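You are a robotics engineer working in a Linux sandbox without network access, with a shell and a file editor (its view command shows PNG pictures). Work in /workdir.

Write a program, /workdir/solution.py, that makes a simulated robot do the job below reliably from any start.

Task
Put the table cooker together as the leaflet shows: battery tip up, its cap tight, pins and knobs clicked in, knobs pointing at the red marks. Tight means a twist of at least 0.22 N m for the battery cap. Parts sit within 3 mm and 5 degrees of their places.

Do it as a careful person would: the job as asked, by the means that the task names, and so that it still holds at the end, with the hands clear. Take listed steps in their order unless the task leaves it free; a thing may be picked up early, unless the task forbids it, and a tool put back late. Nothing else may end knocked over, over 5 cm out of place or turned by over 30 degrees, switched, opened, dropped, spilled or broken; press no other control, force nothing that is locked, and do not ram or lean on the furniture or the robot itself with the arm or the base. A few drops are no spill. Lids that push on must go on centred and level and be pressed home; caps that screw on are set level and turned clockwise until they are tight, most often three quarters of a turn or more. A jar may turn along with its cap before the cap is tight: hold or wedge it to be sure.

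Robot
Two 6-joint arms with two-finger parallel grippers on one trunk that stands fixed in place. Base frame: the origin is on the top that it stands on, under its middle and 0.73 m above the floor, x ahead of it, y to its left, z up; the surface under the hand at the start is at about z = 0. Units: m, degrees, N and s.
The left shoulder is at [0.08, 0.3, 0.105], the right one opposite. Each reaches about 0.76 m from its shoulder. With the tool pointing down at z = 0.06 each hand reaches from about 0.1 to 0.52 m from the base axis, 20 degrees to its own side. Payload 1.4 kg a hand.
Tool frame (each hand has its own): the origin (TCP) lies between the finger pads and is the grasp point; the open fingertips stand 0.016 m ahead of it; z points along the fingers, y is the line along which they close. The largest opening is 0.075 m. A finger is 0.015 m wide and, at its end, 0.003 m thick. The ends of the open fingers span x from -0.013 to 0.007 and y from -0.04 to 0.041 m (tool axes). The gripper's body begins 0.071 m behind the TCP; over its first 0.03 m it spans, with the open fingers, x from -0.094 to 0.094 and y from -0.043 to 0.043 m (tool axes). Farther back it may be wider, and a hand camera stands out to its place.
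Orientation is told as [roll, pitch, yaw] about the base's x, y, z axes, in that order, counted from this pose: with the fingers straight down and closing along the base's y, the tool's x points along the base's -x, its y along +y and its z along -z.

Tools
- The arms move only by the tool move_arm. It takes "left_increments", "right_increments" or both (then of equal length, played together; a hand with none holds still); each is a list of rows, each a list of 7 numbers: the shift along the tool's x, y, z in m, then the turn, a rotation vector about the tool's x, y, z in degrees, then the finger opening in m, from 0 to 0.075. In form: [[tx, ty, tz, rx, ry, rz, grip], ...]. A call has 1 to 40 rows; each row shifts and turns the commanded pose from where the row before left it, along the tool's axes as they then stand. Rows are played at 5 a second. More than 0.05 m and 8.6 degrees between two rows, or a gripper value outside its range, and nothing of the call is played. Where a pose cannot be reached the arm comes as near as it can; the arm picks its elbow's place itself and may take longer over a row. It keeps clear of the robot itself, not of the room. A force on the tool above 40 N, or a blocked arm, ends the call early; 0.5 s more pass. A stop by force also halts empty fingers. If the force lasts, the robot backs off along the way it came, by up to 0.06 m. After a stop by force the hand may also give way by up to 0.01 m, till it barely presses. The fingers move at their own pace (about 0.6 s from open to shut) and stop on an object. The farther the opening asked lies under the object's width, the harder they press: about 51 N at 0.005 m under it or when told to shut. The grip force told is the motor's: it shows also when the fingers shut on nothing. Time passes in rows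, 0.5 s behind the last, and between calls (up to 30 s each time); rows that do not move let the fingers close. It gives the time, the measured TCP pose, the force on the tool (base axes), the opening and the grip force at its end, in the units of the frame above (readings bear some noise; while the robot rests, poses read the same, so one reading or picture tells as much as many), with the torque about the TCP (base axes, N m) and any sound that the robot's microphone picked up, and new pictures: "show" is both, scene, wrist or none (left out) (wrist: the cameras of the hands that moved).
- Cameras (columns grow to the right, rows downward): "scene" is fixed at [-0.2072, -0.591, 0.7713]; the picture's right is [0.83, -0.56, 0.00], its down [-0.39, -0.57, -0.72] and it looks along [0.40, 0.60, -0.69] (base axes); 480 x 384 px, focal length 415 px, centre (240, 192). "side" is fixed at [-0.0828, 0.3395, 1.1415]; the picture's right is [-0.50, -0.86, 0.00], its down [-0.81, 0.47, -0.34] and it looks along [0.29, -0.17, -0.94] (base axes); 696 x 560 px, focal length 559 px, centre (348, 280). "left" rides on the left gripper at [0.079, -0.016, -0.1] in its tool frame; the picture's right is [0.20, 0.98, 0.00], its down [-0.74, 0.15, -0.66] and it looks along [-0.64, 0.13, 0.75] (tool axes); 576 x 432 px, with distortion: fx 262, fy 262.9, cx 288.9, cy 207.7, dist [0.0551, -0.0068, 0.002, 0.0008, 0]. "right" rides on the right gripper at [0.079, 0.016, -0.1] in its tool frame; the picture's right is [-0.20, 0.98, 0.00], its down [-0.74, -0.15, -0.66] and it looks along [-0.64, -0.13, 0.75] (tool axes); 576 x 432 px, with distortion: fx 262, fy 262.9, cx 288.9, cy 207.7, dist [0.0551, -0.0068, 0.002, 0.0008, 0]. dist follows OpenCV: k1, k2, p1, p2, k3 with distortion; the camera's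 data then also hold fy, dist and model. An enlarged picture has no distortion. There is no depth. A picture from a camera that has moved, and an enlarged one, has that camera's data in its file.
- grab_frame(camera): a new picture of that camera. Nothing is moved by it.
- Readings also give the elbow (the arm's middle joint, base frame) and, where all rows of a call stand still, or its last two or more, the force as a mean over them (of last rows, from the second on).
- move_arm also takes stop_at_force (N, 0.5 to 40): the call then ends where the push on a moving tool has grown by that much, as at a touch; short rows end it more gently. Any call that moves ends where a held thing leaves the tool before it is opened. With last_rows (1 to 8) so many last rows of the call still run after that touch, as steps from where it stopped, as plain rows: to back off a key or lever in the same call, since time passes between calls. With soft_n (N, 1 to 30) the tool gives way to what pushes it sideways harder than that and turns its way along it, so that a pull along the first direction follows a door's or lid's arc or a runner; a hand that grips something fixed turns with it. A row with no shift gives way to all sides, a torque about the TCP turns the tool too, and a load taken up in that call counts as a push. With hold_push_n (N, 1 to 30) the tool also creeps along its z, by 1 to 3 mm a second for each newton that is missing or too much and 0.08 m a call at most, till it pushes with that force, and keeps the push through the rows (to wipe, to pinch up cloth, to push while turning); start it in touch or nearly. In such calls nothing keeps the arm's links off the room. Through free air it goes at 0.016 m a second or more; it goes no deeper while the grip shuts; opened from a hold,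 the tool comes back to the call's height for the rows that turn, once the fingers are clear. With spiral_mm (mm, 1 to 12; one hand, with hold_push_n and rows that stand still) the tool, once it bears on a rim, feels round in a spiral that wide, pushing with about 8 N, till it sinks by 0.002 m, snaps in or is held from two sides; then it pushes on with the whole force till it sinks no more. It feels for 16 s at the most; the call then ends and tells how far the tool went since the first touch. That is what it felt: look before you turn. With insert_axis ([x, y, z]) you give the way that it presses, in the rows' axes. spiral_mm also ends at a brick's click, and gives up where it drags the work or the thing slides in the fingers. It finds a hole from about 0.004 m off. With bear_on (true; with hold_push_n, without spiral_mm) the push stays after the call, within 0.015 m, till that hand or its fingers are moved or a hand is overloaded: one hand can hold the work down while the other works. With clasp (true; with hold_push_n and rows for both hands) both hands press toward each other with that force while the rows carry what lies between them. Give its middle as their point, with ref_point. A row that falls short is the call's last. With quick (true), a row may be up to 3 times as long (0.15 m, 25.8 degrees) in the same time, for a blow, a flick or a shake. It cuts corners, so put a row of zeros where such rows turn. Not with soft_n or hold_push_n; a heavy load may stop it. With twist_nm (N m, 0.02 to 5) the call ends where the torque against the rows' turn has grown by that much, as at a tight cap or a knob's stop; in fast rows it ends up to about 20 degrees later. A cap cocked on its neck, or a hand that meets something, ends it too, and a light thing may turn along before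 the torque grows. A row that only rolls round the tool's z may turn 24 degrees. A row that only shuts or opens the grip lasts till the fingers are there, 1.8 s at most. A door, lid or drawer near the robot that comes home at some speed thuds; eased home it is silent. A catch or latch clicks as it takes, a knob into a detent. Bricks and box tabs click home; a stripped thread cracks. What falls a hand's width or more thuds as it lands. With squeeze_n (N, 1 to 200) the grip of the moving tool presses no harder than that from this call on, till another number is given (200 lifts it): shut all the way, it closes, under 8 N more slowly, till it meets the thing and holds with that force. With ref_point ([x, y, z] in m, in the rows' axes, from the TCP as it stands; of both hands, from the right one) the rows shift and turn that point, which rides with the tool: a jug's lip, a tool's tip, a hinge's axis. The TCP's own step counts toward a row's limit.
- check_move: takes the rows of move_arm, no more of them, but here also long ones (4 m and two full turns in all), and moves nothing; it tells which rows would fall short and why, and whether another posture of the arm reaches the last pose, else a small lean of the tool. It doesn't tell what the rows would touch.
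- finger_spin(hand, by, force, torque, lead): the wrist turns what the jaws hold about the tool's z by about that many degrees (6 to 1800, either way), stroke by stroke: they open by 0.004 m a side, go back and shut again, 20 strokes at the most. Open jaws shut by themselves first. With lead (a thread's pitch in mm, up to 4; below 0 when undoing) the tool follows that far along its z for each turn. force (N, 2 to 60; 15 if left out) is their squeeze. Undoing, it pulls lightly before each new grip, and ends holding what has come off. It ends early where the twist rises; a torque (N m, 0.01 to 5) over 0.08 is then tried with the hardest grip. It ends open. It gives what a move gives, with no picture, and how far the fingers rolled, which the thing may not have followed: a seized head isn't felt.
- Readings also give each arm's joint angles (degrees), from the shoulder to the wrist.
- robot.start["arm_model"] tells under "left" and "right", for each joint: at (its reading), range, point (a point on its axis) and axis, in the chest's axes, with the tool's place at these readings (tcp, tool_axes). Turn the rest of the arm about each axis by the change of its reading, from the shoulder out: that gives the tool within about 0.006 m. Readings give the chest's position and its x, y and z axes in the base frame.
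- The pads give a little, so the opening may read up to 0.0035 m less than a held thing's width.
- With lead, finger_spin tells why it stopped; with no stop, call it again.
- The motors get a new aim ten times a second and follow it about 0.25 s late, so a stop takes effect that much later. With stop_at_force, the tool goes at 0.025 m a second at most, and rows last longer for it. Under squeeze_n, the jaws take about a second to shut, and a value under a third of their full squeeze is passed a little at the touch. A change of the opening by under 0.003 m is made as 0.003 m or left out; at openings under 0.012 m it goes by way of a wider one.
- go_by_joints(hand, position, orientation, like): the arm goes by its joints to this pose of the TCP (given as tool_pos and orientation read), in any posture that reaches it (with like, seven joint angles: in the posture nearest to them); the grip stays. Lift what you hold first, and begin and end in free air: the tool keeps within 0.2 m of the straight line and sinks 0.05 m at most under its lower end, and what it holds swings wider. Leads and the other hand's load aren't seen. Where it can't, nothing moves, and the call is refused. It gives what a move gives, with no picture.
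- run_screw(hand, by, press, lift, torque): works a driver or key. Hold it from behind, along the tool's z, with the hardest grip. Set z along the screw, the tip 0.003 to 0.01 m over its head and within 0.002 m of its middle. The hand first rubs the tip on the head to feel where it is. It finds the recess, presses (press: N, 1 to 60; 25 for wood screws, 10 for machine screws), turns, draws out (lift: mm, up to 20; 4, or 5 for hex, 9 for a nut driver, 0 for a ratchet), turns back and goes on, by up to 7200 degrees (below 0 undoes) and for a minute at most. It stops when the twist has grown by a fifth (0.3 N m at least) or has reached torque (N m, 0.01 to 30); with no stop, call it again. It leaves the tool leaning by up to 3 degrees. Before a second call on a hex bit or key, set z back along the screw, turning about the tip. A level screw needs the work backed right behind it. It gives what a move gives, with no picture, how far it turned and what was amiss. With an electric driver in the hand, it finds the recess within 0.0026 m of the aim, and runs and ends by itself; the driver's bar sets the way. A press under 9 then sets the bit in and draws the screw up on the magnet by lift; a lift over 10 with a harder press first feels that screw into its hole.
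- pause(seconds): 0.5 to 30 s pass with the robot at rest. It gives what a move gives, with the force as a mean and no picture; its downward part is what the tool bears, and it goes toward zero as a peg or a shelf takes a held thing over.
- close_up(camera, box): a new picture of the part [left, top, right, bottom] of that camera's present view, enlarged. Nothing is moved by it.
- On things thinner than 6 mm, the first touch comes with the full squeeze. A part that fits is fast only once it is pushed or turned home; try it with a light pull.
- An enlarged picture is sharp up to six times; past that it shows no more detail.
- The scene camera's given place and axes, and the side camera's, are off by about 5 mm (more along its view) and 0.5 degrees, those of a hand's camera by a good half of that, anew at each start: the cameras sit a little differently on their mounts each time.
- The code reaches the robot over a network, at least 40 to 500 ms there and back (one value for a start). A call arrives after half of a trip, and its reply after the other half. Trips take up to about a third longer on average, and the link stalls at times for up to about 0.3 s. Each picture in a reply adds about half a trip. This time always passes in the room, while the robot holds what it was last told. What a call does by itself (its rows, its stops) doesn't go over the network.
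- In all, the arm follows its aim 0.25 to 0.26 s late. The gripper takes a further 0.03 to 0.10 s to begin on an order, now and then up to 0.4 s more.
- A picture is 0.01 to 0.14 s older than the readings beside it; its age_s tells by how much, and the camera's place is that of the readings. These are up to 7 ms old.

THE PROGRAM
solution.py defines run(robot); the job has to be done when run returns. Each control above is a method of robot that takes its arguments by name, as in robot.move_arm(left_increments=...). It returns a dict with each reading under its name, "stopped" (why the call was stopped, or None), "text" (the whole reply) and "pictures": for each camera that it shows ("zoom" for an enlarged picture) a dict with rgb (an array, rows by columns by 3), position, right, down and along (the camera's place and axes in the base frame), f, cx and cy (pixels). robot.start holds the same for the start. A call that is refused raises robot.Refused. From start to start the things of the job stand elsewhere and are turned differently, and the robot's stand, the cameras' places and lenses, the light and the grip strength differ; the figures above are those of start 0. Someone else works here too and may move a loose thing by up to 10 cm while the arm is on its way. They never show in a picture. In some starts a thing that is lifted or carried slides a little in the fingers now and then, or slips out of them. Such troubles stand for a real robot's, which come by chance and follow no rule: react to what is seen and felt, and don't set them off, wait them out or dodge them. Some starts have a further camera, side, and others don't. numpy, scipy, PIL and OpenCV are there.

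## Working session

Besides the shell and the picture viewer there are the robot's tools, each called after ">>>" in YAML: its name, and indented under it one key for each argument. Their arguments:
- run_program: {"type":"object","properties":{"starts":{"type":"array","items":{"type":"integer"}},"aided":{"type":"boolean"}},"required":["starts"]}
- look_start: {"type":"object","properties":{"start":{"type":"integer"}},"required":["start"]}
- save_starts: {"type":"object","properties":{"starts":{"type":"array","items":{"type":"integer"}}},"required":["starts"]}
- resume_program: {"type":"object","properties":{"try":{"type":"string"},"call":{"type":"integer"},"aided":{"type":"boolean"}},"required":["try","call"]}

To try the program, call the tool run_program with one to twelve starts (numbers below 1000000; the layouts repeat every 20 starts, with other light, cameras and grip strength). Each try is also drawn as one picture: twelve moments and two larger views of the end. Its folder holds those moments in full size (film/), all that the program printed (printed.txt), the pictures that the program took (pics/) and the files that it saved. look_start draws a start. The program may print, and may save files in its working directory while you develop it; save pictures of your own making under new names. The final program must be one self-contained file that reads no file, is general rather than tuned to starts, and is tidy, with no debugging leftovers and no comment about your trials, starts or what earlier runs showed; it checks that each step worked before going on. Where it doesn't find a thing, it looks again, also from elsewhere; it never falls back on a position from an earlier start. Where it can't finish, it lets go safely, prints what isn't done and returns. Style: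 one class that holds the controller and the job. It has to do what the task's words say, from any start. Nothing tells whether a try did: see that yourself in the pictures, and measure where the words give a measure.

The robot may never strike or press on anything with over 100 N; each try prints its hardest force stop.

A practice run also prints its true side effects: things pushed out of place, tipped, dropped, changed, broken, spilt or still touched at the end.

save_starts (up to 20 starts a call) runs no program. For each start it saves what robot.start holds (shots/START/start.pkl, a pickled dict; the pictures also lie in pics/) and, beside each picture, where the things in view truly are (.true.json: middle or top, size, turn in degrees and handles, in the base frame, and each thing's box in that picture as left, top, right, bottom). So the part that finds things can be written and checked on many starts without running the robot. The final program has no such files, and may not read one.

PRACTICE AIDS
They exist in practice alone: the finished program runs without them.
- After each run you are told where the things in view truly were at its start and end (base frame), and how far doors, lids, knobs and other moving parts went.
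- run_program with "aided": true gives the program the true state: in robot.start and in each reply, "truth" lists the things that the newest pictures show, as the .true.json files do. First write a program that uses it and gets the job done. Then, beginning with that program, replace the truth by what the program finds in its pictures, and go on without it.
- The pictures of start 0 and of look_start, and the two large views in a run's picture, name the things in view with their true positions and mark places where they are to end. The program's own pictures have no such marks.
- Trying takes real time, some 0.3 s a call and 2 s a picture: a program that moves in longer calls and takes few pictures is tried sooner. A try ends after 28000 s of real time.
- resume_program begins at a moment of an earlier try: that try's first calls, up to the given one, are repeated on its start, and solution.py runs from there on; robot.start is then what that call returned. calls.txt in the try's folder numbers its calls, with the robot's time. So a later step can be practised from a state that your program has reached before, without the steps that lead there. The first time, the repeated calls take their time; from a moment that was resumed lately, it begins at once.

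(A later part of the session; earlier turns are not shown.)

```bash
cd /workdir/dev; cat dev_run.py debug.py; cat cfg.json; echo; cat rack_t.py; cat /tmp/rack2.py /tmp/slid.py; cat lg.py ins.py pl.py; cat ed.py
```

```text
from debug import *
import glob,json
class Quit(Exception): pass
class D(Debug):
    FITS=False
    TRACE=('fit_part','pick','put','approach','sight_part','sight_seat','insert','feed','feel_round','press','tighten','check_seat','set_down','search','recover','advance','touch_up','clear_hands','search_cooker','look_at','screw')
    def solve_calibration(s,seen):
        r=super().solve_calibration(seen);s.log('CAL',P(s.cooker.T),'rms',np.sqrt((r*r).mean()).round(2),'max',abs(r).max().round(1))
    def match(s,view,kind,guesses,*a,**k):
        f=super().match(view,kind,guesses,*a,**k);who=sys._getframe(1).f_code.co_name
        if who=='sight_seated': s.log(f'SEATED {kind} v{view.n} score {f.score:.2f}',(offset(guesses[0],f.T)*UN).round(1))
        elif s.clutter is not None: s.log(f'match {kind} v{view.n} merit {f.merit:.2f} score {f.score:.2f}')
        return f
    def traced(s,name,f):
        return super().traced(name,f) if name not in('pick','put','approach','tighten','screw') else (lambda *m:super(D,s).traced(name,lambda:f(*m))())
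    def plan(s,part,*a):
        t=time.process_time();m=super().plan(part,*a)
        s.log('PLAN',m.source.part.name,s.daring or '', f"{m.arm.side} final={m.final} c{m.cost:.1f} t{np.arccos(-m.grasp.T[2,2])/DEG*np.sign(-m.grasp.T[2,0]):.0f} {P(m.take)} -> {P(m.put)}",f'cpu {time.process_time()-t:.0f}');return m
    def let_go(s,arm):
        s.placed=arm.part;super().let_go(arm)
    def put(s,move):
        super().put(move);p=s.placed
        if p.done and p.kind in KNOBS+PINS:
            with suppress(RuntimeError): s.sight_seated(move.arm,p)
    def hemmed_in(s,*a):
        n=s.n;r=super().hemmed_in(*a)
        if s.n>n: s.log('PLAN hemmed',s.n-n,r)
        return r
    def plan_held(s,*a):
        m=super().plan_held(*a);s.log('PLAN held',f'final={m.final} c{m.cost:.1f} {P(m.put)}');return m
    def plan_turning(s,*a):
        m=super().plan_turning(*a);s.log('PLAN turn',f'{m.arm.side} stroke {m.stroke/DEG:.0f} t{np.arccos(-m.grasp.T[2,2])/DEG*np.sign(-m.grasp.T[2,0]):.0f}');return m
    def sweep(s,arm,tools,*a,**k):
        T=s.tool(arm);r=super().sweep(arm,tools,*a,**k)
        if k: s.log('STROKE',r,f'turned {-yaw_of(s.tool(arm)@inv(T))/DEG:.1f}','T',s.reply[arm.side+'_torque'],'F',s.reply[arm.side+'_contact_force'],'q',arm.reading/DEG)
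        return r
    def realign(s,arm):
        q=arm.reading;super().realign(arm);d=abs(arm.reading-q).max()/DEG
        if d>1.5: s.log('REALIGN',(arm.reading-q)/DEG)
    def settle(s,arm,target,*a):
        n=s.n;e=super().settle(arm,target,*a);s.log(f'settle x{s.n-n}',(e*UN).round(1),'sag',arm.sag/DEG);return e
    def lower(s,arm,place,h,**k):
        r=super().lower(arm,place,h,**k);s.log(f'lower {h*1e3:.1f} -> {r*1e3:.1f}',(offset(place,s.tool(arm)@arm.hold)*UN).round(1),'F',s.reply[arm.side+'_contact_force']);return r
    def sight_load(s,arm):
        h=arm.hold;r=super().sight_load(arm);G=inv(arm.grasp.T)
        s.log('load change',(offset(h,arm.hold)*UN).round(1),'vs plan (tool)',((arm.hold-G)[:3,3]*1e3).round(1),'opening',round(s.opening(arm)*1e3,1));return r
    def set_grip(s,arm,o):
        super().set_grip(arm,o);s.log('grip',round(o*1e3,1),round(s.opening(arm)*1e3,1),s.reply[arm.side+'_gripper_force'])
    def relax(s,arm):
        if sys._getframe(1).f_code.co_name=='press': s.log('pressed F',s.reply[arm.side+'_contact_force'],'lead',(arm.aim-arm.reading)/DEG)
        super().relax(arm)
    def call(s,control,**k):
        if time.time()-s.t0>s.limit: raise Quit('real time limit')
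        try: r=CookerJob.call(s,control,**k)
        except RuntimeError as e: s.log('STOPPED refused',e);raise
        s.n+=1
        if r.get('stopped'): s.log('STOPPED',r['stopped'])
        extra={a:b for a,b in r.items() if not a.startswith(('left_','right_','chest','pictures','text','truth','clock','stopped','left j','right j','taken','stops so','head pan')) and 'times;' not in a}
        if extra and control!='check_move': s.log('EXTRA',extra)
        if control=='move_arm' and 'out of reach' in r['text']: s.log('OORTEXT',r['text'][:600].replace('\n',' '))
        if control=='check_move' and 'short' in r['text']: s.log('CHECKMOVE',r['text'][:250].replace('\n',' '))
        return r
def run(robot):
    cfg=json.load(open('/workdir/dev/cfg.json'));start=int(os.getcwd().split('start')[1].split('_')[0]);cfg={**cfg,**cfg.get(str(start),{})};D.limit=cfg.get('limit',1e9)
    if cfg.get('from'):
        j=load(glob.glob(f'/workdir/runs/{cfg["from"][0]}*start{start}')[0]+f'/ck_{cfg["from"][1]}.pkl',D,robot);j.reply=dict(j.reply,**robot.start);j.__dict__.setdefault('cap_turns',0)
    else: j=D(robot)
    try:
        if not cfg.get('from'): j.prepare();j.survey();j.checkpoint('survey')
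        for p in j.things(): j.log('FOUND',short(p))
        for e in cfg.get('exp',[]):
            import exper;getattr(exper,e)(j)
        for i in cfg.get('only',range(19)):
            try:
                if not j.finished(j.parts[i]): j.fit_part(j.parts[i]);j.checkpoint(f'{i:02d}')
            except RuntimeError as e:
                print(e)
                if not cfg.get('go_on'): break
        j.clear_hands()
    except Exception: j.log(traceback.format_exc());print(traceback.format_exc()[-200:])
    print('not done:',[i for i,p in enumerate(j.parts) if not j.finished(p) and i in cfg.get('only',range(19))],f'real {time.time()-j.t0:.0f}');j.flush()
"""development wrapper: logs, overlays, checkpoints"""
import sys,os,time,pickle,traceback,functools,subprocess
os.environ.setdefault('OMP_NUM_THREADS','1');os.environ.setdefault('OPENBLAS_NUM_THREADS','1')
import job
from job import *
cv2.setNumThreads(1)
np.set_printoptions(precision=2,suppress=True,linewidth=220)
PAL=np.array([(200,160,110),(255,255,255),(0,0,0),(255,255,0),(255,120,0),(255,0,0),(0,0,255),(130,70,60)],np.uint8)
UN=np.array([1e3]*3+[1/DEG]*3)
def gam(a,g=.65): return (255*(a/255.)**g).astype(np.uint8)
def draw(view,solids,T,scenery=(),im=None,col=(0,255,0),px=8):
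    if im is None: im=gam(view.rgb)
    for u,v in model_edges(view,solids,T,scenery,px).pixels-.5: cv2.circle(im,(int(u*16),int(v*16)),9,col,-1,cv2.LINE_AA,4)
    return im
def P(T): return f'[{T[0,3]*1e3:.1f} {T[1,3]*1e3:.1f} {T[2,3]*1e3:.1f} yaw {yaw_of(T)/DEG:.1f} tilt {np.arccos(np.clip(T[2,2],-1,1))/DEG:.1f}]'
def short(x):
    if isinstance(x,Record):
        if hasattr(x,'side'): return x.side
        if hasattr(x,'name'): return x.name+(P(x.T) if x.T is not None else '')
        if hasattr(x,'rgb'): return f'view{getattr(x,"n","")}'
        if hasattr(x,'score'): return f'fit({x.score:.2f} {P(x.T) if hasattr(x,"T") else ""})'
        return 'rec('+','.join(f'{k}={short(v)}' for k,v in vars(x).items())+')'
    if isinstance(x,np.ndarray): return P(x) if x.shape==(4,4) else str(x) if x.size<13 else f'arr{x.shape}'
    if isinstance(x,(list,tuple)): return '('+','.join(map(short,x))+')' if len(x)<7 else f'list{len(x)}'
    if isinstance(x,float): return f'{x:.4g}'
    return str(x)
def slim(v):
    for k in('tones','labels'): setattr(v,k,None)
    v.blurred={};return v
def fatten(v): v.tones=np.log(v.rgb.astype(np.float32)+20);return v
class Debug(CookerJob):
    TRACE=()
    def __init__(s,robot,state=None):
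        s.n=0;s.f=open('log.txt','a');s.depth=0;s.t0=time.time();s.shown=None;os.makedirs('ov',exist_ok=True)
        if state is None: super().__init__(robot)
        else:
            s.__dict__.update(state);s.robot=robot
            for v in s.wide_views: fatten(v)
        if not hasattr(job,'fit0'): job.fit0=job.fit
        def fit(view,solids,T,prior,doubt,scenery=(),*a,**k):
            f=job.fit0(view,solids,T,prior,doubt,scenery,*a,**k);name=next((k for k,v in SHAPES.items() if v is solids),'other')
            if s.FITS: s.log(f'fit {name} v{getattr(view,"n","")} {f.score:.2f} {P(f.T)} d={offset(prior,f.T)*UN}')
            if hasattr(view,'n'):
                if s.shown is None or s.shown[0] is not view: s.flush();s.shown=(view,{})
                key=(name,tuple((f.T[:3,3]*30).round()))
                if key not in s.shown[1] or s.shown[1][key][0]<f.score: s.shown[1][key]=(f.score,solids,f.T,scenery)
            return f
        job.fit=fit
        for name in s.TRACE: setattr(s,name,s.traced(name,getattr(s,name)))
    FITS=True
    def flush(s):
        if s.shown:
            v,F=s.shown;im=gam(v.rgb)
            for (sc,S,T,sce),col in zip(sorted(F.values(),key=lambda f:-f[0]),[(0,255,0),(255,0,255),(0,255,255)]): draw(v,S,T,sce,im,col)
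            cv2.putText(im,str(v.n),(4,16),0,.55,(255,0,0),2);cv2.imwrite(f'ov/{v.n:04d}.jpg',im[:,:,::-1],[1,92]);s.shown=None
    def traced(s,name,f):
        def g(*a,**k):
            s.log(f'> {name} '+' '.join(map(short,a))+' '+' '.join(f'{x}={short(y)}' for x,y in k.items()));s.depth+=1;t=time.process_time()
            try: r=f(*a,**k)
            except Exception as e: s.depth-=1;s.log(f'! {name}: {e!r}');raise
            s.depth-=1;t=time.process_time()-t
            if r is not None or t>3: s.log(f'< {name} {short(r)} cpu {t:.1f}')
            return r
        return g
    def log(s,*a): print(f'{s.n:4d} '+' '*s.depth+' '.join(map(str,a)),file=s.f,flush=True)
    def call(s,control,**k):
        r=super().call(control,**k);s.n+=1
        t=r.get('text','')
        if r.get('stopped'): s.log('STOPPED',r['stopped'])
        if control in('finger_spin',) or 'sound' in t.lower() or 'heard' in t.lower(): s.log('TEXT',{a:b for a,b in r.items() if not a.startswith(('left_','right_','chest','pictures','text','truth'))})
        return r
    def picture(s,arm,points=None):
        v=super().picture(arm,points);v.n=s.n;s.flush();s.shown=(v,{})
        if s.clutter is not None:
            os.makedirs('snap',exist_ok=True);st={k:x for k,x in s.__dict__.items() if k not in('robot','f','shown','depth','t0','examined','chart','wide_views') and not callable(x)};st['reply']={k:x for k,x in s.reply.items() if k!='pictures'};st['wide_views']=[]
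            pickle.dump((st,slim(Record(**vars(v)))),open(f'snap/{s.n:04d}.pkl','wb'))
        return v
    def checkpoint(s,name):
        keep=[(v,v.tones,v.labels,v.blurred) for v in s.wide_views]
        for v in s.wide_views: slim(v)
        st={k:v for k,v in s.__dict__.items() if k not in('robot','f','shown','depth','t0','examined') and not callable(v)};st['reply']={k:v for k,v in s.reply.items() if k!='pictures'}
        pickle.dump(st,open(f'ck_{name}.pkl','wb'));s.log('CHECKPOINT',name,f'real {time.time()-s.t0:.0f} cpu {time.process_time():.0f} clock {s.reply["clock"]}')
        for v,a,b,c in keep: v.tones,v.labels,v.blurred=a,b,c
def load(path,cls=Debug,robot=None): return cls(robot,pickle.load(open(path,'rb')))
def chart_image(j,f=2):
    w=j.chart[...,0]+1e-9;im=np.stack([j.chart[...,1]/w*255,j.chart[...,1]/w*255,255*(w>1e-6)],-1);C=CELLS.reshape(-1,3)+.004*Z
    for S,T,c in [(j.room.screens,j.room.T,(255,0,0))]+[(SHAPES[t.kind],t.T,(0,200,0)) for t in j.things()]:
        m=(distance(S,apply(inv(T),C))<.003).reshape(w.shape);im[m]=.4*im[m]+.6*np.array(c)
    if j.clutter is not None: im[j.clutter<0]=(255,0,255)
    return cv2.resize(im[::-1,::-1].astype(np.uint8),None,fx=f,fy=f,interpolation=0)
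def snap(run,n,cls=Debug):
    import glob
    st,v=pickle.load(open(glob.glob(f'/workdir/runs/{run}')[0]+f'/snap/{n:04d}.pkl','rb'));j=cls(None,st);fatten(v);j.picture=lambda arm,points=None:v;return j,v
{"limit": 4300, "go_on": 1}

import sys,os,glob,json;sys.path.insert(0,'/workdir/dev');os.chdir('/tmp')
from debug import *
from show import sheet
Debug.FITS=False
def truth(s):
    out={}
    for f in glob.glob(f'/workdir/shots/{s%20}/pics/*.true.json'):
        d=json.load(open(f))
        for t in (d if isinstance(d,list) else d.get('things',d)): out[(t['name'],tuple(t['centre']))]=t
    return list(out.values())
def views(R,j):
    for f in sorted(glob.glob(R+'/pics/*.png'),key=lambda f:int(os.path.basename(f).split('_')[0])):
        n,cam=os.path.basename(f)[:-4].split('_');n=int(n)
        if n>j.n: break
        if cam not in('left','right','zoom') or n==0: continue
        if cam!='zoom': arm=getattr(j,cam)
        p=json.load(open(f[:-4]+'.json'));p['rgb']=cv2.imread(f)[:,:,::-1].copy();o=j.other(arm);o.reading=o.park-o.zero
        arm.reading=inverse(arm.told_root,told_pose(p)@inv(arm.told_mount))[0];v=make_view(p,j.tool(arm)@arm.mount,arm.wood);v.arm=arm;v.reading=arm.reading;v.num=n;v.cam=cam;yield v
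def true_rack(s):
    r=[t for t in truth(s) if t['name']=='pot rest'];c=np.mean([t['centre'] for t in r],0)
    return shift(*c[:2])@turn(2,(r[0]['yaw']+90)*DEG)@shift(y=.0104)
if __name__=='__main__':
  for R in sorted(glob.glob(f'/workdir/runs/{sys.argv[1]}')):
    s=int(R.split('start')[1]);j=load(R+'/ck_survey.pkl');TR=true_rack(s);j.rack.T=None;I=[]
    for p in j.parts: p.T=None
    for a in j.arms: j.reply[a.side+'_opening']=OPEN
    rough=None
    for v in views(R,j):
        if v.num<70: continue
        if v.cam!='zoom':
            pts=apply(TR,SKINS['rack'][:,:3]+[0,0,.02]);vis=j.visible(v.arm,j.joints(v.arm),pts).mean();lab=(np.where(j.open_table(v),colours(v),0)==7).sum();rough=None
            if vis>.3:
                f=j.find_large(v,FULL_RACK,.5);print(s,v.num,f'vis {vis:.2f} brown {lab} rough {f.score:.2f}',(offset(TR,f.T)*UN).round() if f.score else '');rough=f if f.score>.3 else None
                I+=[draw(v,FULL_RACK,f.T) if f.score else gam(v.rgb),PAL[colours(v)]]
        elif rough:
            F=[job.fit0(v,FULL_RACK,T,upright(T),spread((9,9,2),(.7,.7,4)),j.scenery(v.arm),(7,5,3,2,1.3,1)) for T in rough.T@shift(np.arange(-1,2)*RACK_PITCH)]
            print('    close',[(round(f.score,2),round(offset(TR,f.T)[0]*1e3)) for f in F]);rough=None
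    sheet(I[:12],f'/tmp/r{s}.png',4,(432,324))
import sys;sys.path.insert(0,'/workdir/dev')
from rack_t import *
for R in sorted(glob.glob(f'/workdir/runs/{sys.argv[1]}')):
    if not os.path.exists(R+'/ck_survey.pkl'): continue
    s=int(R.split('start')[1]);j=load(R+'/ck_survey.pkl');TR=true_rack(s);j.rack.T=None;I=[]
    for p in j.parts: p.T=None
    for a in j.arms: j.reply[a.side+'_opening']=OPEN
    rough=None
    for v in views(R,j):
        if v.num<66: continue
        if v.cam!='zoom':
            pts=apply(TR,SKINS['rack'][:,:3]+[0,0,.02]);vis=j.visible(v.arm,j.joints(v.arm),pts).mean();rough=None
            if vis>.3:
                f=j.find_large(v,FULL_RACK,.5);rough=f if f.score>.3 else None
        elif rough:
            sc=j.scenery(v.arm);F=[job.fit0(v,FULL_RACK,T,upright(T),spread((9,9,2),(.7,.7,4)),sc,(7,5,3,2,1.3,1)) for T in rough.T@shift(np.arange(-1,2)*RACK_PITCH)]
            print(s,v.num,f'vis {vis:.2f}',' | '.join(f'{offset(TR,f.T)[0]*1e3:3.0f} {f.score:.2f} '+''.join(str(min(9,int(10*likeness(v,SHAPES['pot rest'],T,sc+[(FULL_RACK,f.T@shift(z=-.3*MM))][:0]+[(SHAPES['rack'],f.T)])))) for T in f.T@RACK_SLOTS) for f in F));rough=None
import sys,os,glob;sys.path.insert(0,'/workdir/dev');os.chdir('/tmp')
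from debug import *
from show import sheet
Debug.FITS=False
j,v=snap('021_start81',651);A=j.left.anchor.copy();I=[]
for n in(651,655,663):
    j,v=snap('021_start81',n);arm=j.left;tool=j.tool(arm);hand=j.scenery(arm,[arm.part])[-1:];S=SHAPES['pot rest'];pads=shift(z=.012);out=[];t=time.time()
    for dz in range(0,22,3):
      for dx in(-6,-3,0,3,6):
        for b in range(-30,31,6):
            T=tool@pads@turn(1,b*DEG)@inv(pads)@shift(dx*MM,0,dz*MM)@A
            r=slide(v,S,T,8,hand)
            if r: out.append((r[0][0],dz,dx,b,T,r[0][1]))
    out.sort(key=lambda o:-o[0]);R=[]
    for o in out[:12]:
        f=job.fit0(v,S,o[5],o[4],spread((3,.3,3),(.5,5,.5),inv(o[4])@tool@pads),hand,(5,3,2,1.5,1.3));R.append((f.score,o[:4],f.T))
    R.sort(key=lambda r:-r[0]);print(n,time.time()-t)
    for r in R[:4]: print(round(r[0],2),r[1],offset(tool@pads,r[2]@inv(A)@pads)*UN)
    I.append(draw(v,S,R[0][2],hand))
sheet(I,'/tmp/a.png',3,(576,432))
import sys,glob,re
"""lg.py RUN [first last] [-v]: compact log"""
d=glob.glob(f'/workdir/runs/{sys.argv[1]}')[0];A=[a for a in sys.argv[2:] if a[0]!='-'];a,b=[int(x) for x in A]+[0,9999][len(A):];v='-v' in sys.argv
last=''
for l in open(d+'/log.txt'):
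    m=re.match(r'\s*(\d+) \s*(.*)',l)
    if not m or not a<=int(m[1])<=b: continue
    t=re.sub(r' +',' ',m[2]).replace('[ ','[');t=re.sub(r' cpu [\d.]+$','',t)
    if re.match("EXTRA {'(taken|stops so|head pan, tilt': .[-0-9., ]*.})|TEXT",t): continue
    t=t.replace('hand out of reach, approached as far as the arm can','OOR');t=re.sub(r'stopped in row.*limit at|\(the readings.*','',t)
    if v:
        if re.match('FOUND|> sight|EASE|CAL|CHECK|> (adv|pick|put|feed|insert|check|press|feel|set_d)|< (adv|put|fit_p|feed)',t): continue
        t=re.sub(r' sag .*','',t)
    else:
        if not re.match('PLAN|SEATED|STROKE|TRIAL|! |STOPPED|TEXT|EXTRA|< pick False|< feel|> search|< sight_part None',t): continue
        if t.startswith('!') and t.split(':',1)[1]==last: continue
        if t.startswith('!'): last=t.split(':',1)[1]
        else: last=''
        if t.startswith('STROKE'): t='S'+t.split()[1][0]+t.split()[3]
        if 'torque grew' in t: continue
        t=t.replace('; the commanded pose is now the measured one','').replace('final=True','F').replace('final=False','f').replace('PLAN ','PLAN')
        if t.startswith('SEATED'):
            e=[float(x) for x in re.findall(r'-?[\d.]+',t[t.index('['):])];sc=float(re.search(r'score ([\d.]+)',t)[1])
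            if sc>.6 and max(map(abs,e[:3]))<2.5 and max(map(abs,e[3:]))<2.5: t='ok'
        t=re.sub(r' \[.*-> .*','',t) if t.startswith('PLAN') else re.sub(r'SEATED \D+(v\d+) score',r'chk \1',t).replace('RuntimeError','')
    print(m[1],t[:200].replace('PLAN','*').replace("EXTRA {'heard': ",'{'),end='\n' if v else ' | ')
print()
import sys,glob,re
"""ins.py RUNGLOB kind: the lowers of each insertion attempt"""
for d in sorted(glob.glob(f'/workdir/runs/{sys.argv[1]}*')):
    kind=None;row='';rows=0
    for l in open(d+'/log.txt'):
        m=re.match(r'\s*(\d+) \s*(.*)',l)
        if not m: continue
        t=re.sub(r' +',' ',m[2]).replace('[ ','[')
        if t.startswith('PLAN') and not t.startswith(('PLAN he','PLAN turn')): kind=re.sub(r' (left|right|0\.0).*','',t[5:]);tilt=re.search(r' t-?\d+',t)[0]
        if kind is None or not re.search(sys.argv[2],kind): continue
        if t.startswith('load change'): load=re.search(r'vs plan \(tool\) (\[.*\])',t)[1]
        if t.startswith('> feed'): row=f"{d[-2:]} {m[1]} {kind[:6]}{tilt} {'rack ' if float(re.search(r'[[][-0-9.]+ [-0-9.]+ ([-0-9.]+)',t)[1])<10 else ''}{load}"
        if row and t.startswith('lower'):
            v=re.search(r'\[(\S+) (\S+) (\S+)',t);row+=f' | {v[1]} {v[2]} {v[3]}'
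        if row and t.startswith('> feel'): row+=' FEEL'
        if row and t.startswith('< feed'):
            rows+=1
            if rows<=int(sys.argv[3] if len(sys.argv)>3 else 9): print(row)
            row=''
import sys,os,glob;sys.path.insert(0,'/workdir/dev');os.chdir('/tmp')
from debug import *
def show(m):
    G=m.grasp.T
    return f"{m.arm.side[0]}{'' if m.final else '>top' if m.target.T[2,3]>.05 else '>stage'} c{m.cost:.1f} "+('E' if abs(G[2,1])>.9 else f"t{np.arccos(-G[2,2])/DEG*np.sign(-G[2,0]):.0f}")
def state(d):
    j=load(d+'/ck_survey.pkl')
    j.daring=0;j.cap_tight=False;j.cooker.seen=[];j.rack.seen=[]
    for p in j.parts: p.setbacks=np.zeros((2,len(GRASPS[p.kind]),1));p.last=None
    for a in j.arms: a.barred=[]
    for p,(k,x,y,z,a) in zip(j.parts,STEPS): p.seat=shift(x*MM,y*MM,z*MM)@turn(2,a*DEG);p.T=laid_down(k,p.T) if k in PINS else upright(p.T,0 if k!='pot rest' else .004)
    return j
if __name__=='__main__':
  only=eval(sys.argv[2]) if len(sys.argv)>2 else range(19);quiet=len(sys.argv)>3
  for d in sorted(glob.glob(f'/workdir/runs/{sys.argv[1]}*')):
    if not os.path.exists(d+'/ck_survey.pkl'): continue
    j=state(d);out=[]
    for i,p in enumerate(j.parts):
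        o=f'{i}:';t=time.time();worst=0
        for _ in range(4*(i in only)):
            try: m=j.plan(p)
            except RuntimeError: o+=' NONE';worst=99;break
            if j.daring: o+=f' DARE{j.daring*1e3}';worst=99
            w=m.source.part;worst=max(worst,m.cost)
            if w.kind==p.kind: w.T,p.T=p.T,w.T;w=p
            else: o+=' clear '+w.kind
            w.T=m.target.T;o+=' '+show(m)
            if m.final: break
        p.T=j.cooker.T@p.seat;p.done=True
        if i==14 and i in only:
            m=j.plan_turning(p);G=m.grasp.T;o+=f' turn {m.arm.side[0]} t{np.arccos(-G[2,2])/DEG*np.sign(-G[2,0]):.0f} {m.stroke/DEG:.0f}'
        if i in only and (not quiet or worst>float(sys.argv[3])): out.append(o+(f' ({time.time()-t:.0f}s)' if time.time()-t>4 else ''))
    print(d[-2:],' | '.join(out),flush=True)
def sub(name,old,new,count=1):
    import glob
    f=glob.glob(f'/workdir/dev/src/{name}*.py')[0];s=open(f).read();assert s.count(old)>=1,(name,old);assert count!=1 or s.count(old)==1,('many',old)
    open(f,'w').write(s.replace(old,new))
def between(name,start,end,new):
    import glob
    f=glob.glob(f'/workdir/dev/src/{name}*.py')[0];s=open(f).read();a=s.index(start);b=s.index(end,a+1) if end else len(s)
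    open(f,'w').write(s[:a]+new+s[b:])
```

```bash
cd /workdir/dev; cat exper.py | head -150; cat ovl.py raw.py; ls ../runs; du -sh ../runs; df -h /workdir | tail -1
```

```text
from debug import *
def trials(j,plan):
    normal=j.insert
    def insert(arm,seat):
        kind=arm.part.kind;engage=FITS[kind][0]*MM;seen=j.sight_seat(arm,seat,kind);j.lower(arm,seen,engage+.018,speed=.05,rows=3);lo=CookerJob.lower
        for n,(dx,dy) in enumerate(plan):
            j.settle(arm,shift(z=engage+6*MM)@seen@inv(arm.hold),1.5*MM,1)
            j.sight_load(arm);seen=j.sight_seat(arm,seat,kind)
            place=shift(dx*MM,dy*MM)@seen;at=lambda:((j.tool(arm)@arm.hold-seen)[:3,3]*1e3).round(1)
            j.settle(arm,shift(z=engage+3*MM)@place@inv(arm.hold),.6*MM,2);a=at()
            h=lo(j,arm,place,engage-2*MM,speed=.012,rows=7);b=at();h=lo(j,arm,place,h-2*MM,speed=.015,rows=7,force=3);c=at();d=''
            t,cl,n0=time.time(),j.reply['clock'],j.n
            if h>engage-1.5*MM: j.feel_round(arm,place,h);d=f'{at()} calls {j.n-n0}'
            j.log('TRIAL',kind,dx,dy,a,b,c,d,f'real {time.time()-t:.0f} sim {j.reply["clock"]-cl:.0f}' if d else '')
        j.insert=normal;normal(arm,seat)
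    j.insert=insert
def seek(j): trials(j,((2.5,1),(-1,2.7),(-2,-2),(1,-2)))
import sys,glob,cv2;sys.path.insert(0,'/workdir/dev')
from show import sheet
"""ovl.py RUN s:n s:n ..."""
F=[min(glob.glob(f'/workdir/runs/{sys.argv[1]}*start{a.split(":")[0]}/ov/*.jpg'),key=lambda f:abs(int(f[-8:-4])+.1-int(a.split(":")[1]))) for a in sys.argv[2:]];w=576 if len(F)<7 else 432
sheet([cv2.imread(f)[:,:,::-1] for f in F],'/tmp/a.png',min(len(F),1750//w),(w,w*3//4))
import sys,glob;sys.path.insert(0,'/workdir/dev')
from debug import *
from show import sheet
"""raw.py RUN s:n ...: raw snapshots"""
I=[]
for a in sys.argv[2:]:
    s,n=a.split(':');f=min(glob.glob(f'/workdir/runs/{sys.argv[1]}*start{s}/snap/*.pkl'),key=lambda f:abs(int(f[-8:-4])+.1-int(n)))
    I.append(gam(pickle.load(open(f,'rb'))[1].rgb,.55))
w=576 if len(I)<7 else 432
sheet(I,'/tmp/a.png',min(len(I),1750//w),(w,w*3//4))
002_start3
003_start16
004_start2
004_start3
005_start16
006_start13
007_start2
008_start16
009_start16
010_start13
010_start16
010_start2
010_start8
011_start0
011_start19
011_start3
011_start5
012_start0
012_start19
012_start5
012_start7
013_start20
013_start21
013_start22
013_start24
013_start26
013_start29
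014_start21
015_start21
016_start41
016_start43
016_start47
016_start50
017_start45
017_start48
017_start51
017_start52
017_start53
017_start54
018_start55
018_start56
018_start57
018_start58
018_start59
018_start60
019_start61
019_start62
019_start63
019_start64
019_start66
019_start69
020_start0
020_start3
021_start76
021_start79
021_start80
021_start81
021_start85
021_start88
31G	../runs
/dev/vda        252G   34G   49G  41% /
```

```bash
cd /workdir/dev; python ins.py 021 'pot rest' 5; python lg.py 021_start79 600 760
```

```text
76 582 pot re t20 [3.4 -0. 0.2] | 1. -0.2 13.8 | 2.3 -0.7 4.2 | 2. -0.7 -1.3
76 614 pot re t0 [-0.6 -0. -0.7] | -0.5 0.9 13.2 | -0.6 1.2 5.4 | -0.3 1.2 0.8
76 647 pot re t10 [2.2 0.2 -0. ] | -0.5 0.1 12.9 | 0.1 0.6 5.3 | -0.1 0.4 -1.1
76 680 pot re t20 [0.2 0.2 0.5] | -0. -0.4 12.8 | 1.6 0.1 4.3 | 1.2 -0.7 -0.5
76 713 pot re t0 [1.5 0.1 -0.6] | 0.2 -0.1 12.9 | -1.7 -1.3 5.4 | -0.8 -0.6 0.
79 591 pot re t0 [1.3 0.3 1.3] | -0.1 -0.8 13.4 | 0.4 0.1 7.6 | 0.1 -0.7 -0.3
79 626 pot re t10 [0.7 0.1 -0. ] | -1.4 1. 13.7 | -1.6 1.2 6.1 | -1.8 0.8 -1.
79 659 pot re t20 [2.7 0.1 -0.1] | -0.1 0.9 14.9 | -0.3 0.6 14.7 FEEL | 1.7 0.2 14.5
79 672 pot re t20 [2.1 0.2 -1.9] | -0.9 0.8 16.6 | -0.7 0.6 16.3 FEEL | 0.1 0.1 16.5
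79 683 pot re t20 [1.9 0.2 -1. ] | -1. 1. 15.9 | 0.1 1.6 15.7 FEEL | 0.2 0.2 15.8
81 629 pot re t0 [-1.1 -0.1 -3.1] | -0.6 1.2 12.6 | -0.2 2.2 7.5 | -0.7 1.5 2.6 | -0.8 1.4 2.5
81 667 pot re t10 rack [-15.2 6.3 5.5] | 0.9 1.3 19.5 | 0.7 1.2 19.1 FEEL | 1.7 2.5 19.3
81 681 pot re t10 rack [-14.7 6.3 5.8] | 1.4 0.9 19.3 | 1.1 0.5 19.1 FEEL | 0.6 0.9 19.4
81 695 pot re t10 rack [-16.7 6.4 6.6] | 1.2 0.9 19.4 | 0.6 0.4 19.1 FEEL | 0.6 1.1 19.
81 715 pot re t10 rack [-24.1 5.8 3.4] | 0.2 1.6 17.5 | -0.3 1.1 17.1 FEEL | 0.3 0.8 17.1
88 715 pot re t0 [-0.8 -0.1 -2.3] | -1. -0.1 17.1 | -0. 0.1 16.6 FEEL | 0.2 0.6 16.8
88 727 pot re t0 [-1.1 0. -1.8] | 0. -1.8 13.7 | 0.7 -1.4 7.4 | 0.6 -1.9 -0.1
88 761 pot re t10 [2.1 -0.4 -1.6] | -0.4 -1. 13.7 | -1.5 -0.8 7.3 | -0.7 -1. 1.1
88 795 pot re t0 rack [0.7 0.1 -0.3] | -0.2 -1.9 16.8 | -0.3 -2.1 16.3 FEEL | -0.2 -2.9 16.5
88 808 pot re t0 rack [0.5 0.1 0.2] | -0.4 1. 13.5 | 0.7 0.3 6.1 | 0.6 0.6 -0.1
634 ok | 634 *pot rest left F c0.4 t20 | 664 < feel_round 0.0146 | 677 < feel_round 0.0165 | 688 < feel_round 0.01564 | 690 ! insert: ('the pot rest does not go in') | 692 *held f c0.2 [392.9 377.0 4.0 yaw -94.8 tilt 0.0] | 708 < feel_round 0.01662 | 721 < feel_round 0.009465 | 727 ok | 727 *pot rest left F c0.4 t10 | 758 < feel_round 0.01523 | /workdir/dev/ins.py:12: FutureWarning: Possible nested set at position 1
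  if t.startswith('> feed'): row=f"{d[-2:]} {m[1]} {kind[:6]}{tilt} {'rack ' if float(re.search(r'[[][-0-9.]+ [-0-9.]+ ([-0-9.]+)',t)[1])<10 else ''}{load}"
```

```bash
cd /workdir/dev; python ovl.py 021 79:637 79:643 79:647 79:648 76:643 76:647; ls ../runs/021_start79/ov | tr '\n' ' ' | cut -c700-1400
```

```text
pg 0209.jpg 0215.jpg 0216.jpg 0220.jpg 0226.jpg 0230.jpg 0231.jpg 0235.jpg 0236.jpg 0255.jpg 0256.jpg 0260.jpg 0264.jpg 0269.jpg 0274.jpg 0285.jpg 0288.jpg 0292.jpg 0296.jpg 0297.jpg 0300.jpg 0301.jpg 0320.jpg 0321.jpg 0326.jpg 0329.jpg 0333.jpg 0337.jpg 0338.jpg 0341.jpg 0342.jpg 0351.jpg 0352.jpg 0356.jpg 0359.jpg 0363.jpg 0367.jpg 0368.jpg 0372.jpg 0373.jpg 0382.jpg 0383.jpg 0387.jpg 0391.jpg 0395.jpg 0399.jpg 0400.jpg 0403.jpg 0404.jpg 0412.jpg 0413.jpg 0417.jpg 0420.jpg 0425.jpg 0429.jpg 0430.jpg 0434.jpg 0435.jpg 0444.jpg 0445.jpg 0451.jpg 0455.jpg 0466.jpg 0467.jpg 0471.jpg 0474.jpg 0478.jpg 0483.jpg 0498.jpg 0502.jpg 0506.jpg 0510.jpg 0511.jpg 0515.jpg 0516.jpg 0524.jpg 0525.jpg 0531.
```

View /tmp/a.png

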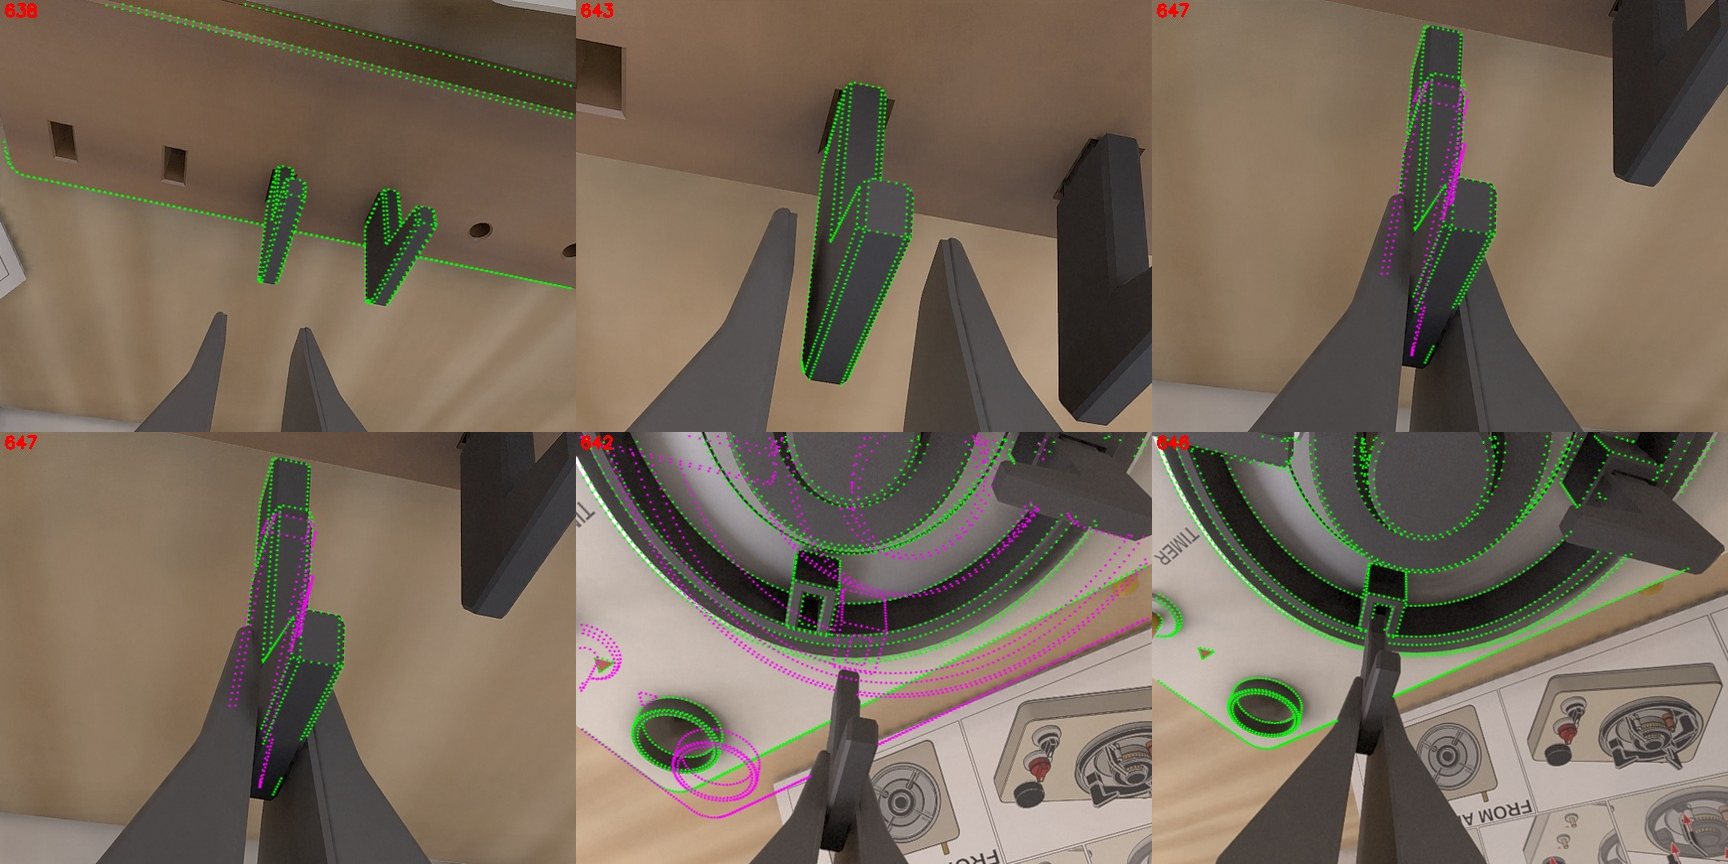

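```bash
cd /workdir/dev; sed -i "s/r'\[\[\]\[-0-9.\]+/r'\\\\[[-0-9.]+/" ins.py; python ins.py 021 '.' 40 2>/dev/null | awk '{k=$3; n[k]++; if ($0 ~ /FEEL/) f[k]++} END{for(k in n) print k,n[k],f[k]+0}' | sort; python ins.py 021 'pin' 6 2>/dev/null| cut -c1-150; grep CHECKPOINT ../runs/021_start76/log.txt | awk '{printf "%s:%s/%s/%s  ",$3,$5,$7,$9}'
```

```text
batter 4 2
black 1 0
burner 6 0
cap 2 0
collar 2 0
copper 7 7
crown 13 2
drip 6 0
flame 7 3
pot 72 58
red 1 0
ring 6 0
white 6 6
wind 5 0
76 205 copper t-45 [1.6 0.1 1. ] | -1.4 0.5 8.9 | -1.2 0.9 7.3 | -1. 1.1 6.5 | -1.6 1.7 6.3 FEEL | -1.5 1.5 6.2
76 270 white  t-45 [1.5 0.2 -0.6] | -1.1 -0.2 10. | -0.4 -0. 8.7 | -0.4 0.1 8.6 FEEL | -0.9 0.8 6.2 | -1.4 1.2 5.9
79 239 copper t-45 [2.4 -0.1 -1.9] | -1.2 -1.6 9.1 | -0.9 -1.6 7. | -0.6 -1.9 6.6 FEEL | -0.5 -2.1 6.5 | -1.3 -1.3 6.6
79 303 white  t-45 [1.1 -0. -1.6] | -1.5 0.7 9.4 | -1.4 -0.2 7.7 | -1.3 -0.1 6.9 FEEL | -1.2 0.1 6.4 | -1.1 0.2 6.1
80 213 copper t-40 [1.5 -0.2 0. ] | -1.7 0.4 9.7 | -1. 0.5 7.9 | -1.4 0.6 6.8 | -1.9 0.4 6.4 FEEL | -1.5 0.5 6.6 | -1.9 0.4 6.4
80 283 white  t-45 [-0.7 -0. 1.4] | -1.8 0.8 9.7 | -1. 1.1 7.9 | -0.9 1.1 6.9 | -1.1 1. 6.6 FEEL | -1.1 1. 7. | -1.3 0.9 6.8
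81 282 copper t-45 [-1.2 0.3 1.5] | -0.7 -0.1 8.4 | -0.4 -0.1 7.9 FEEL | -1.5 -1.5 7.9
81 300 copper t-45 [-1.1 0.1 1.3] | -0.3 2.5 8.5 | -0.4 2.6 6.1 | -0.6 2.8 5.5 FEEL | -0.4 2.6 5.2
81 368 white  t-45 [0.7 0.1 -0.5] | -0.7 0.8 9. | -0.5 0.3 8.4 FEEL | 1.4 1. 6. | 1.6 1.3 5.7
85 255 copper t-45 [-0.1 0.2 0.2] | -1. 1.3 9.1 | -0.4 1.3 6.8 | -0.9 1.7 6.1 FEEL | -0.9 1.6 6.3 | -0.7 1.6 5.9
85 355 white  t-45 [0.6 0.1 -0.5] | 0.3 -1.1 8.7 | 0.5 -1.2 5.4 | -0. -1. 5.1 FEEL | 0.5 -1.1 5.
88 389 copper t-45 [0.3 0.1 0.6] | -1.5 1. 9.1 | -1.1 0.9 7.2 | -0.3 1.8 6.3 | -0.7 1.4 6.1 FEEL | -0.7 1.5 6.2 | -1. 1.3 5.9
88 462 white  t-45 [0.5 -0.1 0.6] | -1.2 0.9 9.5 | -1. 0.7 7.8 | -1.3 0.6 7.1 FEEL | -0.6 0.8 6.9 | -0.8 0.7 6.8
survey:318/52/322.5  00:420/56/407.6  01:572/62/509.9  02:841/83/688.4  03:937/90/762.4  04:1190/100/892.1  05:1418/112/1045.1  06:1540/121/1122.6  07:1741/133/1286.3  08:1885/145/1375.4  09:2131/163/1525.2  10:2243/172/1598.8  11:2382/182/1670.4  12:2502/192/1741.6  13:2652/197/1832.3  14:3273/225/2132.2  15:3363/232/2199.9  16:3458/239/2271.5  17:3696/253/2424.7  18:3879/261/2506.3  
```

```bash
cd /workdir/dev; python ins.py 021_start79 'pot' 40 2>/dev/null| cut -c1-150 | tail -n +6 | head -22; python ins.py 021_start88 'pot' 40 2>/dev/null| cut -c1-150 | tail -n +6|head -8;  python ins.py 021 'flame|crown|batt' 40 2>/dev/null| grep FEEL | cut -c1-150
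```

```text
79 703 pot re t20 rack [1.4 0.2 1.1] | -1.5 -0.5 17. | -1.2 -0.6 16.7 FEEL | 0.1 -1.7 16.6
79 717 pot re t20 rack [2.5 -0.1 2.2] | -0.7 0.3 15.6 | -0.5 0.1 15.3 FEEL | 2. 0.6 -0.2
79 753 pot re t10 [1.6 0.1 1.2] | 0. 0. 15.3 | -0.1 -0.2 15.1 FEEL | -0.7 -0. 15.2
79 765 pot re t10 [2. 0.1 0.4] | -0.3 0.5 15.9 | -0.5 0.1 15.7 FEEL | 1. -2. 15.4
79 778 pot re t10 [4.2 -0.1 0.9] | -0.3 -0.1 15.7 | -0.7 -0.4 15.2 FEEL | 0.2 -0.8 15.2
79 799 pot re t10 rack [4.5 -0.2 0.2] | -0.5 0.1 16.5 | -0.7 -0.1 16.1 FEEL | 0.4 0.5 16.1
79 812 pot re t10 rack [4.4 -0.2 0.4] | -0.5 0.8 16.1 | -0.5 0.6 15.9 FEEL | 0.6 0.5 15.7
79 823 pot re t10 rack [4.5 -0.2 0.4] | -1.3 0.8 16.4 | -1.5 0.5 16.2 FEEL | 0.8 0.2 16.1
79 844 pot re t10 rack [4.4 -0.2 0.6] | -1. 0.2 15.9 | -0.1 0.3 15.7 FEEL | 1.1 -0.2 15.5
79 856 pot re t10 rack [4. -0.3 3.7] | 0.3 0.3 16.8 | 0. 0.1 16.5 FEEL | -0.3 -0.3 16.6
79 868 pot re t10 rack [3.6 -0.2 4.5] | 0.5 0.5 15.3 | 0.1 0.2 14.9 FEEL | 1. -1.3 15.5
79 887 pot re t10 rack [3.8 -0.2 4.2] | -0.3 0.5 15.8 | -0.9 -0.3 15.1 FEEL | 1.6 -0.1 15.2
79 900 pot re t10 rack [3.9 -0.3 3.8] | -1. -0.1 15.9 | -1. -0.3 15.6 FEEL | -0.4 -0.5 15.3
79 913 pot re t10 rack [4. -0.3 3.7] | -0.5 0.7 16.7 | -0.8 0.4 16.4 FEEL | 1.2 -1.8 16.6
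79 934 pot re t10 rack [3.7 -0.2 4.5] | 0.3 -1.1 15.3 | -0.6 -1.5 15.1 FEEL | 0.7 -2.1 15.1
79 945 pot re t10 rack [3.8 -0.2 4. ] | 0.8 -1.8 15.8 | 0.7 -2.1 15.5 FEEL | 1.9 -0.9 15.4
79 956 pot re t10 rack [3.9 -0.2 3.8] | -0.9 -0.3 15.6 | -1.2 -0.5 15.4 FEEL | -0.1 -0.7 15.4
79 976 pot re t10 rack [4. -0.3 3.8] | -0.2 -0.7 15.8 | 0.1 -0.8 15.6 FEEL | 0.7 -1.6 16.
79 989 pot re t10 rack [3.8 -0.2 4.2] | -1.3 0.8 16.8 | -1.7 0.5 16.5 FEEL | 0.2 -2.5 16.5
79 1003 pot re t10 rack [3.6 -0.2 4.7] | 1.4 0.3 15. | 0.9 -0.1 14.7 FEEL | 3. 0.9 -1.
79 1037 pot re t-10 [3.9 -1.3 3.7] | -0.3 -1.2 12.6 | 0.6 -2.7 10.6 | -0.4 -2.1 9.9 FEEL | -2.4 -0.9 9.8
79 1051 pot re t-10 [5.9 -2.1 -0.9] | -1. 0.5 15.3 | -0.1 0.5 15.1 FEEL | 1.9 0.7 15.2
88 842 pot re t0 [1.3 0.1 -1. ] | 0.7 2. 12.3 | 2.2 0.9 4.4 | 1.1 1.3 -1.1
88 874 pot re t20 [-0.9 0.4 0.3] | -1.2 0.3 15.8 | -0.8 0.1 15.3 FEEL | -1.1 -1.7 -0.4
88 910 pot re t0 [0.6 0.1 -0.4] | 0.7 0.5 14. | 0.7 0.1 6.4 | 0.8 0.8 -1.3
88 943 pot re t10 [1.3 -0.2 0.8] | 0.3 -0.7 13.5 | -0.7 -1.2 7.3 | -0.3 -1.1 -0.2
76 344 flame  t-20 [0.1 0.1 -0.9] | -0.4 0.8 4.9 | 0. 0.4 3.9 | -0.3 0.1 3. | -0.4 0.2 2.8 FEEL | -0.6 0.5 2.8
81 439 flame  t-30 [-0.1 -0. -0.5] | 0.4 -0.7 4.1 | 0.4 -0.8 3.6 FEEL | 0.7 1. -0.4
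81 476 crown t-30 [-0.9 0.3 -1.5] | -1.4 0.2 9.7 | -1.4 0.2 9.3 FEEL | 2.3 2.2 0.2
85 457 crown t-10 [0.5 0. -0. ] | -0.1 0.3 10.5 | 0.5 0.1 9.6 | 0.5 0.2 9.6 FEEL | 2.7 2.5 1.4 | 1.5 2.6 0.1
88 535 flame  t0 [-1.2 -0.1 -0.4] | -3.6 1.4 4.8 | -2.9 1.1 3.5 | -1.7 0.9 2.2 | -3.2 1. 2. FEEL | -2.3 0.8 1.9
88 980 batter t20 [-1.5 -0.7 -1. ] | 0.1 -0.9 50.5 | -0.1 -0.3 49.8 FEEL | -1. -1.3 49.9
88 991 batter t20 [-1.1 -0.6 -1.4] | -0.4 0.1 50.8 | -0.6 -0.1 50.4 FEEL | -1.6 0.4 50.1
```

```bash
cd /workdir/dev; python ovl.py 021 79:654 79:655 79:658 79:668 79:669 79:680; python lg.py 021_start79 634 690 -v | grep -E "load|match|< sight"
```

```text
638 < sight_seat [391.7 380.7 4.7 yaw -94.8 tilt 1.8]
639 match pot rest v639 merit 0.74 score 0.76
639 < sight_part [391.9 380.6 4.7 yaw -95.0 tilt 1.7]
642 < sight_seat [392.9 379.6 4.9 yaw -95.1 tilt 2.0]
643 match pot rest v643 merit 0.74 score 0.76
643 < sight_part [393.3 379.1 5.1 yaw -95.5 tilt 1.5]
647 match pot rest v647 merit 0.58 score 0.60
647 match pot rest v647 merit 0.58 score 0.60
647 load change [3.3 0.1 -1.2 0.5 -1.8 -0.3] vs plan (tool) [3.5 -0.2 -0. ] opening 5.3
651 match pot rest v651 merit 0.57 score 0.62
651 match pot rest v651 merit 0.57 score 0.62
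651 load change [-0.1 -0.1 -0.1 -0.2 -0. 0. ] vs plan (tool) [3.4 -0.1 0.2] opening 5.3
652 < sight_seat [311.0 249.6 64.9 yaw -134.7 tilt 0.8]
655 match pot rest v655 merit 0.55 score 0.69
655 match pot rest v655 merit 0.54 score 0.69
655 load change [-0.6 -0.2 0.5 -0.4 0.8 -0.1] vs plan (tool) [2.7 0.1 -0.1] opening 5.3
656 < sight_seat [311.2 250.4 64.8 yaw -134.4 tilt 0.6]
668 match pot rest v668 merit 0.58 score 0.74
668 load change [-1. -0.3 0.8 -0.6 1.5 -0.2] vs plan (tool) [2.1 0.2 -1.9] opening 5.3
669 < sight_seat [311.0 250.4 64.8 yaw -134.4 tilt 0.7]
681 match pot rest v681 merit 0.56 score 0.71
681 match pot rest v681 merit 0.56 score 0.72
681 load change [0.6 0.1 0.3 0.1 -0.3 0. ] vs plan (tool) [1.9 0.2 -1. ] opening 5.3
682 < sight_seat [310.9 249.3 64.8 yaw -134.6 tilt 0.8]
```

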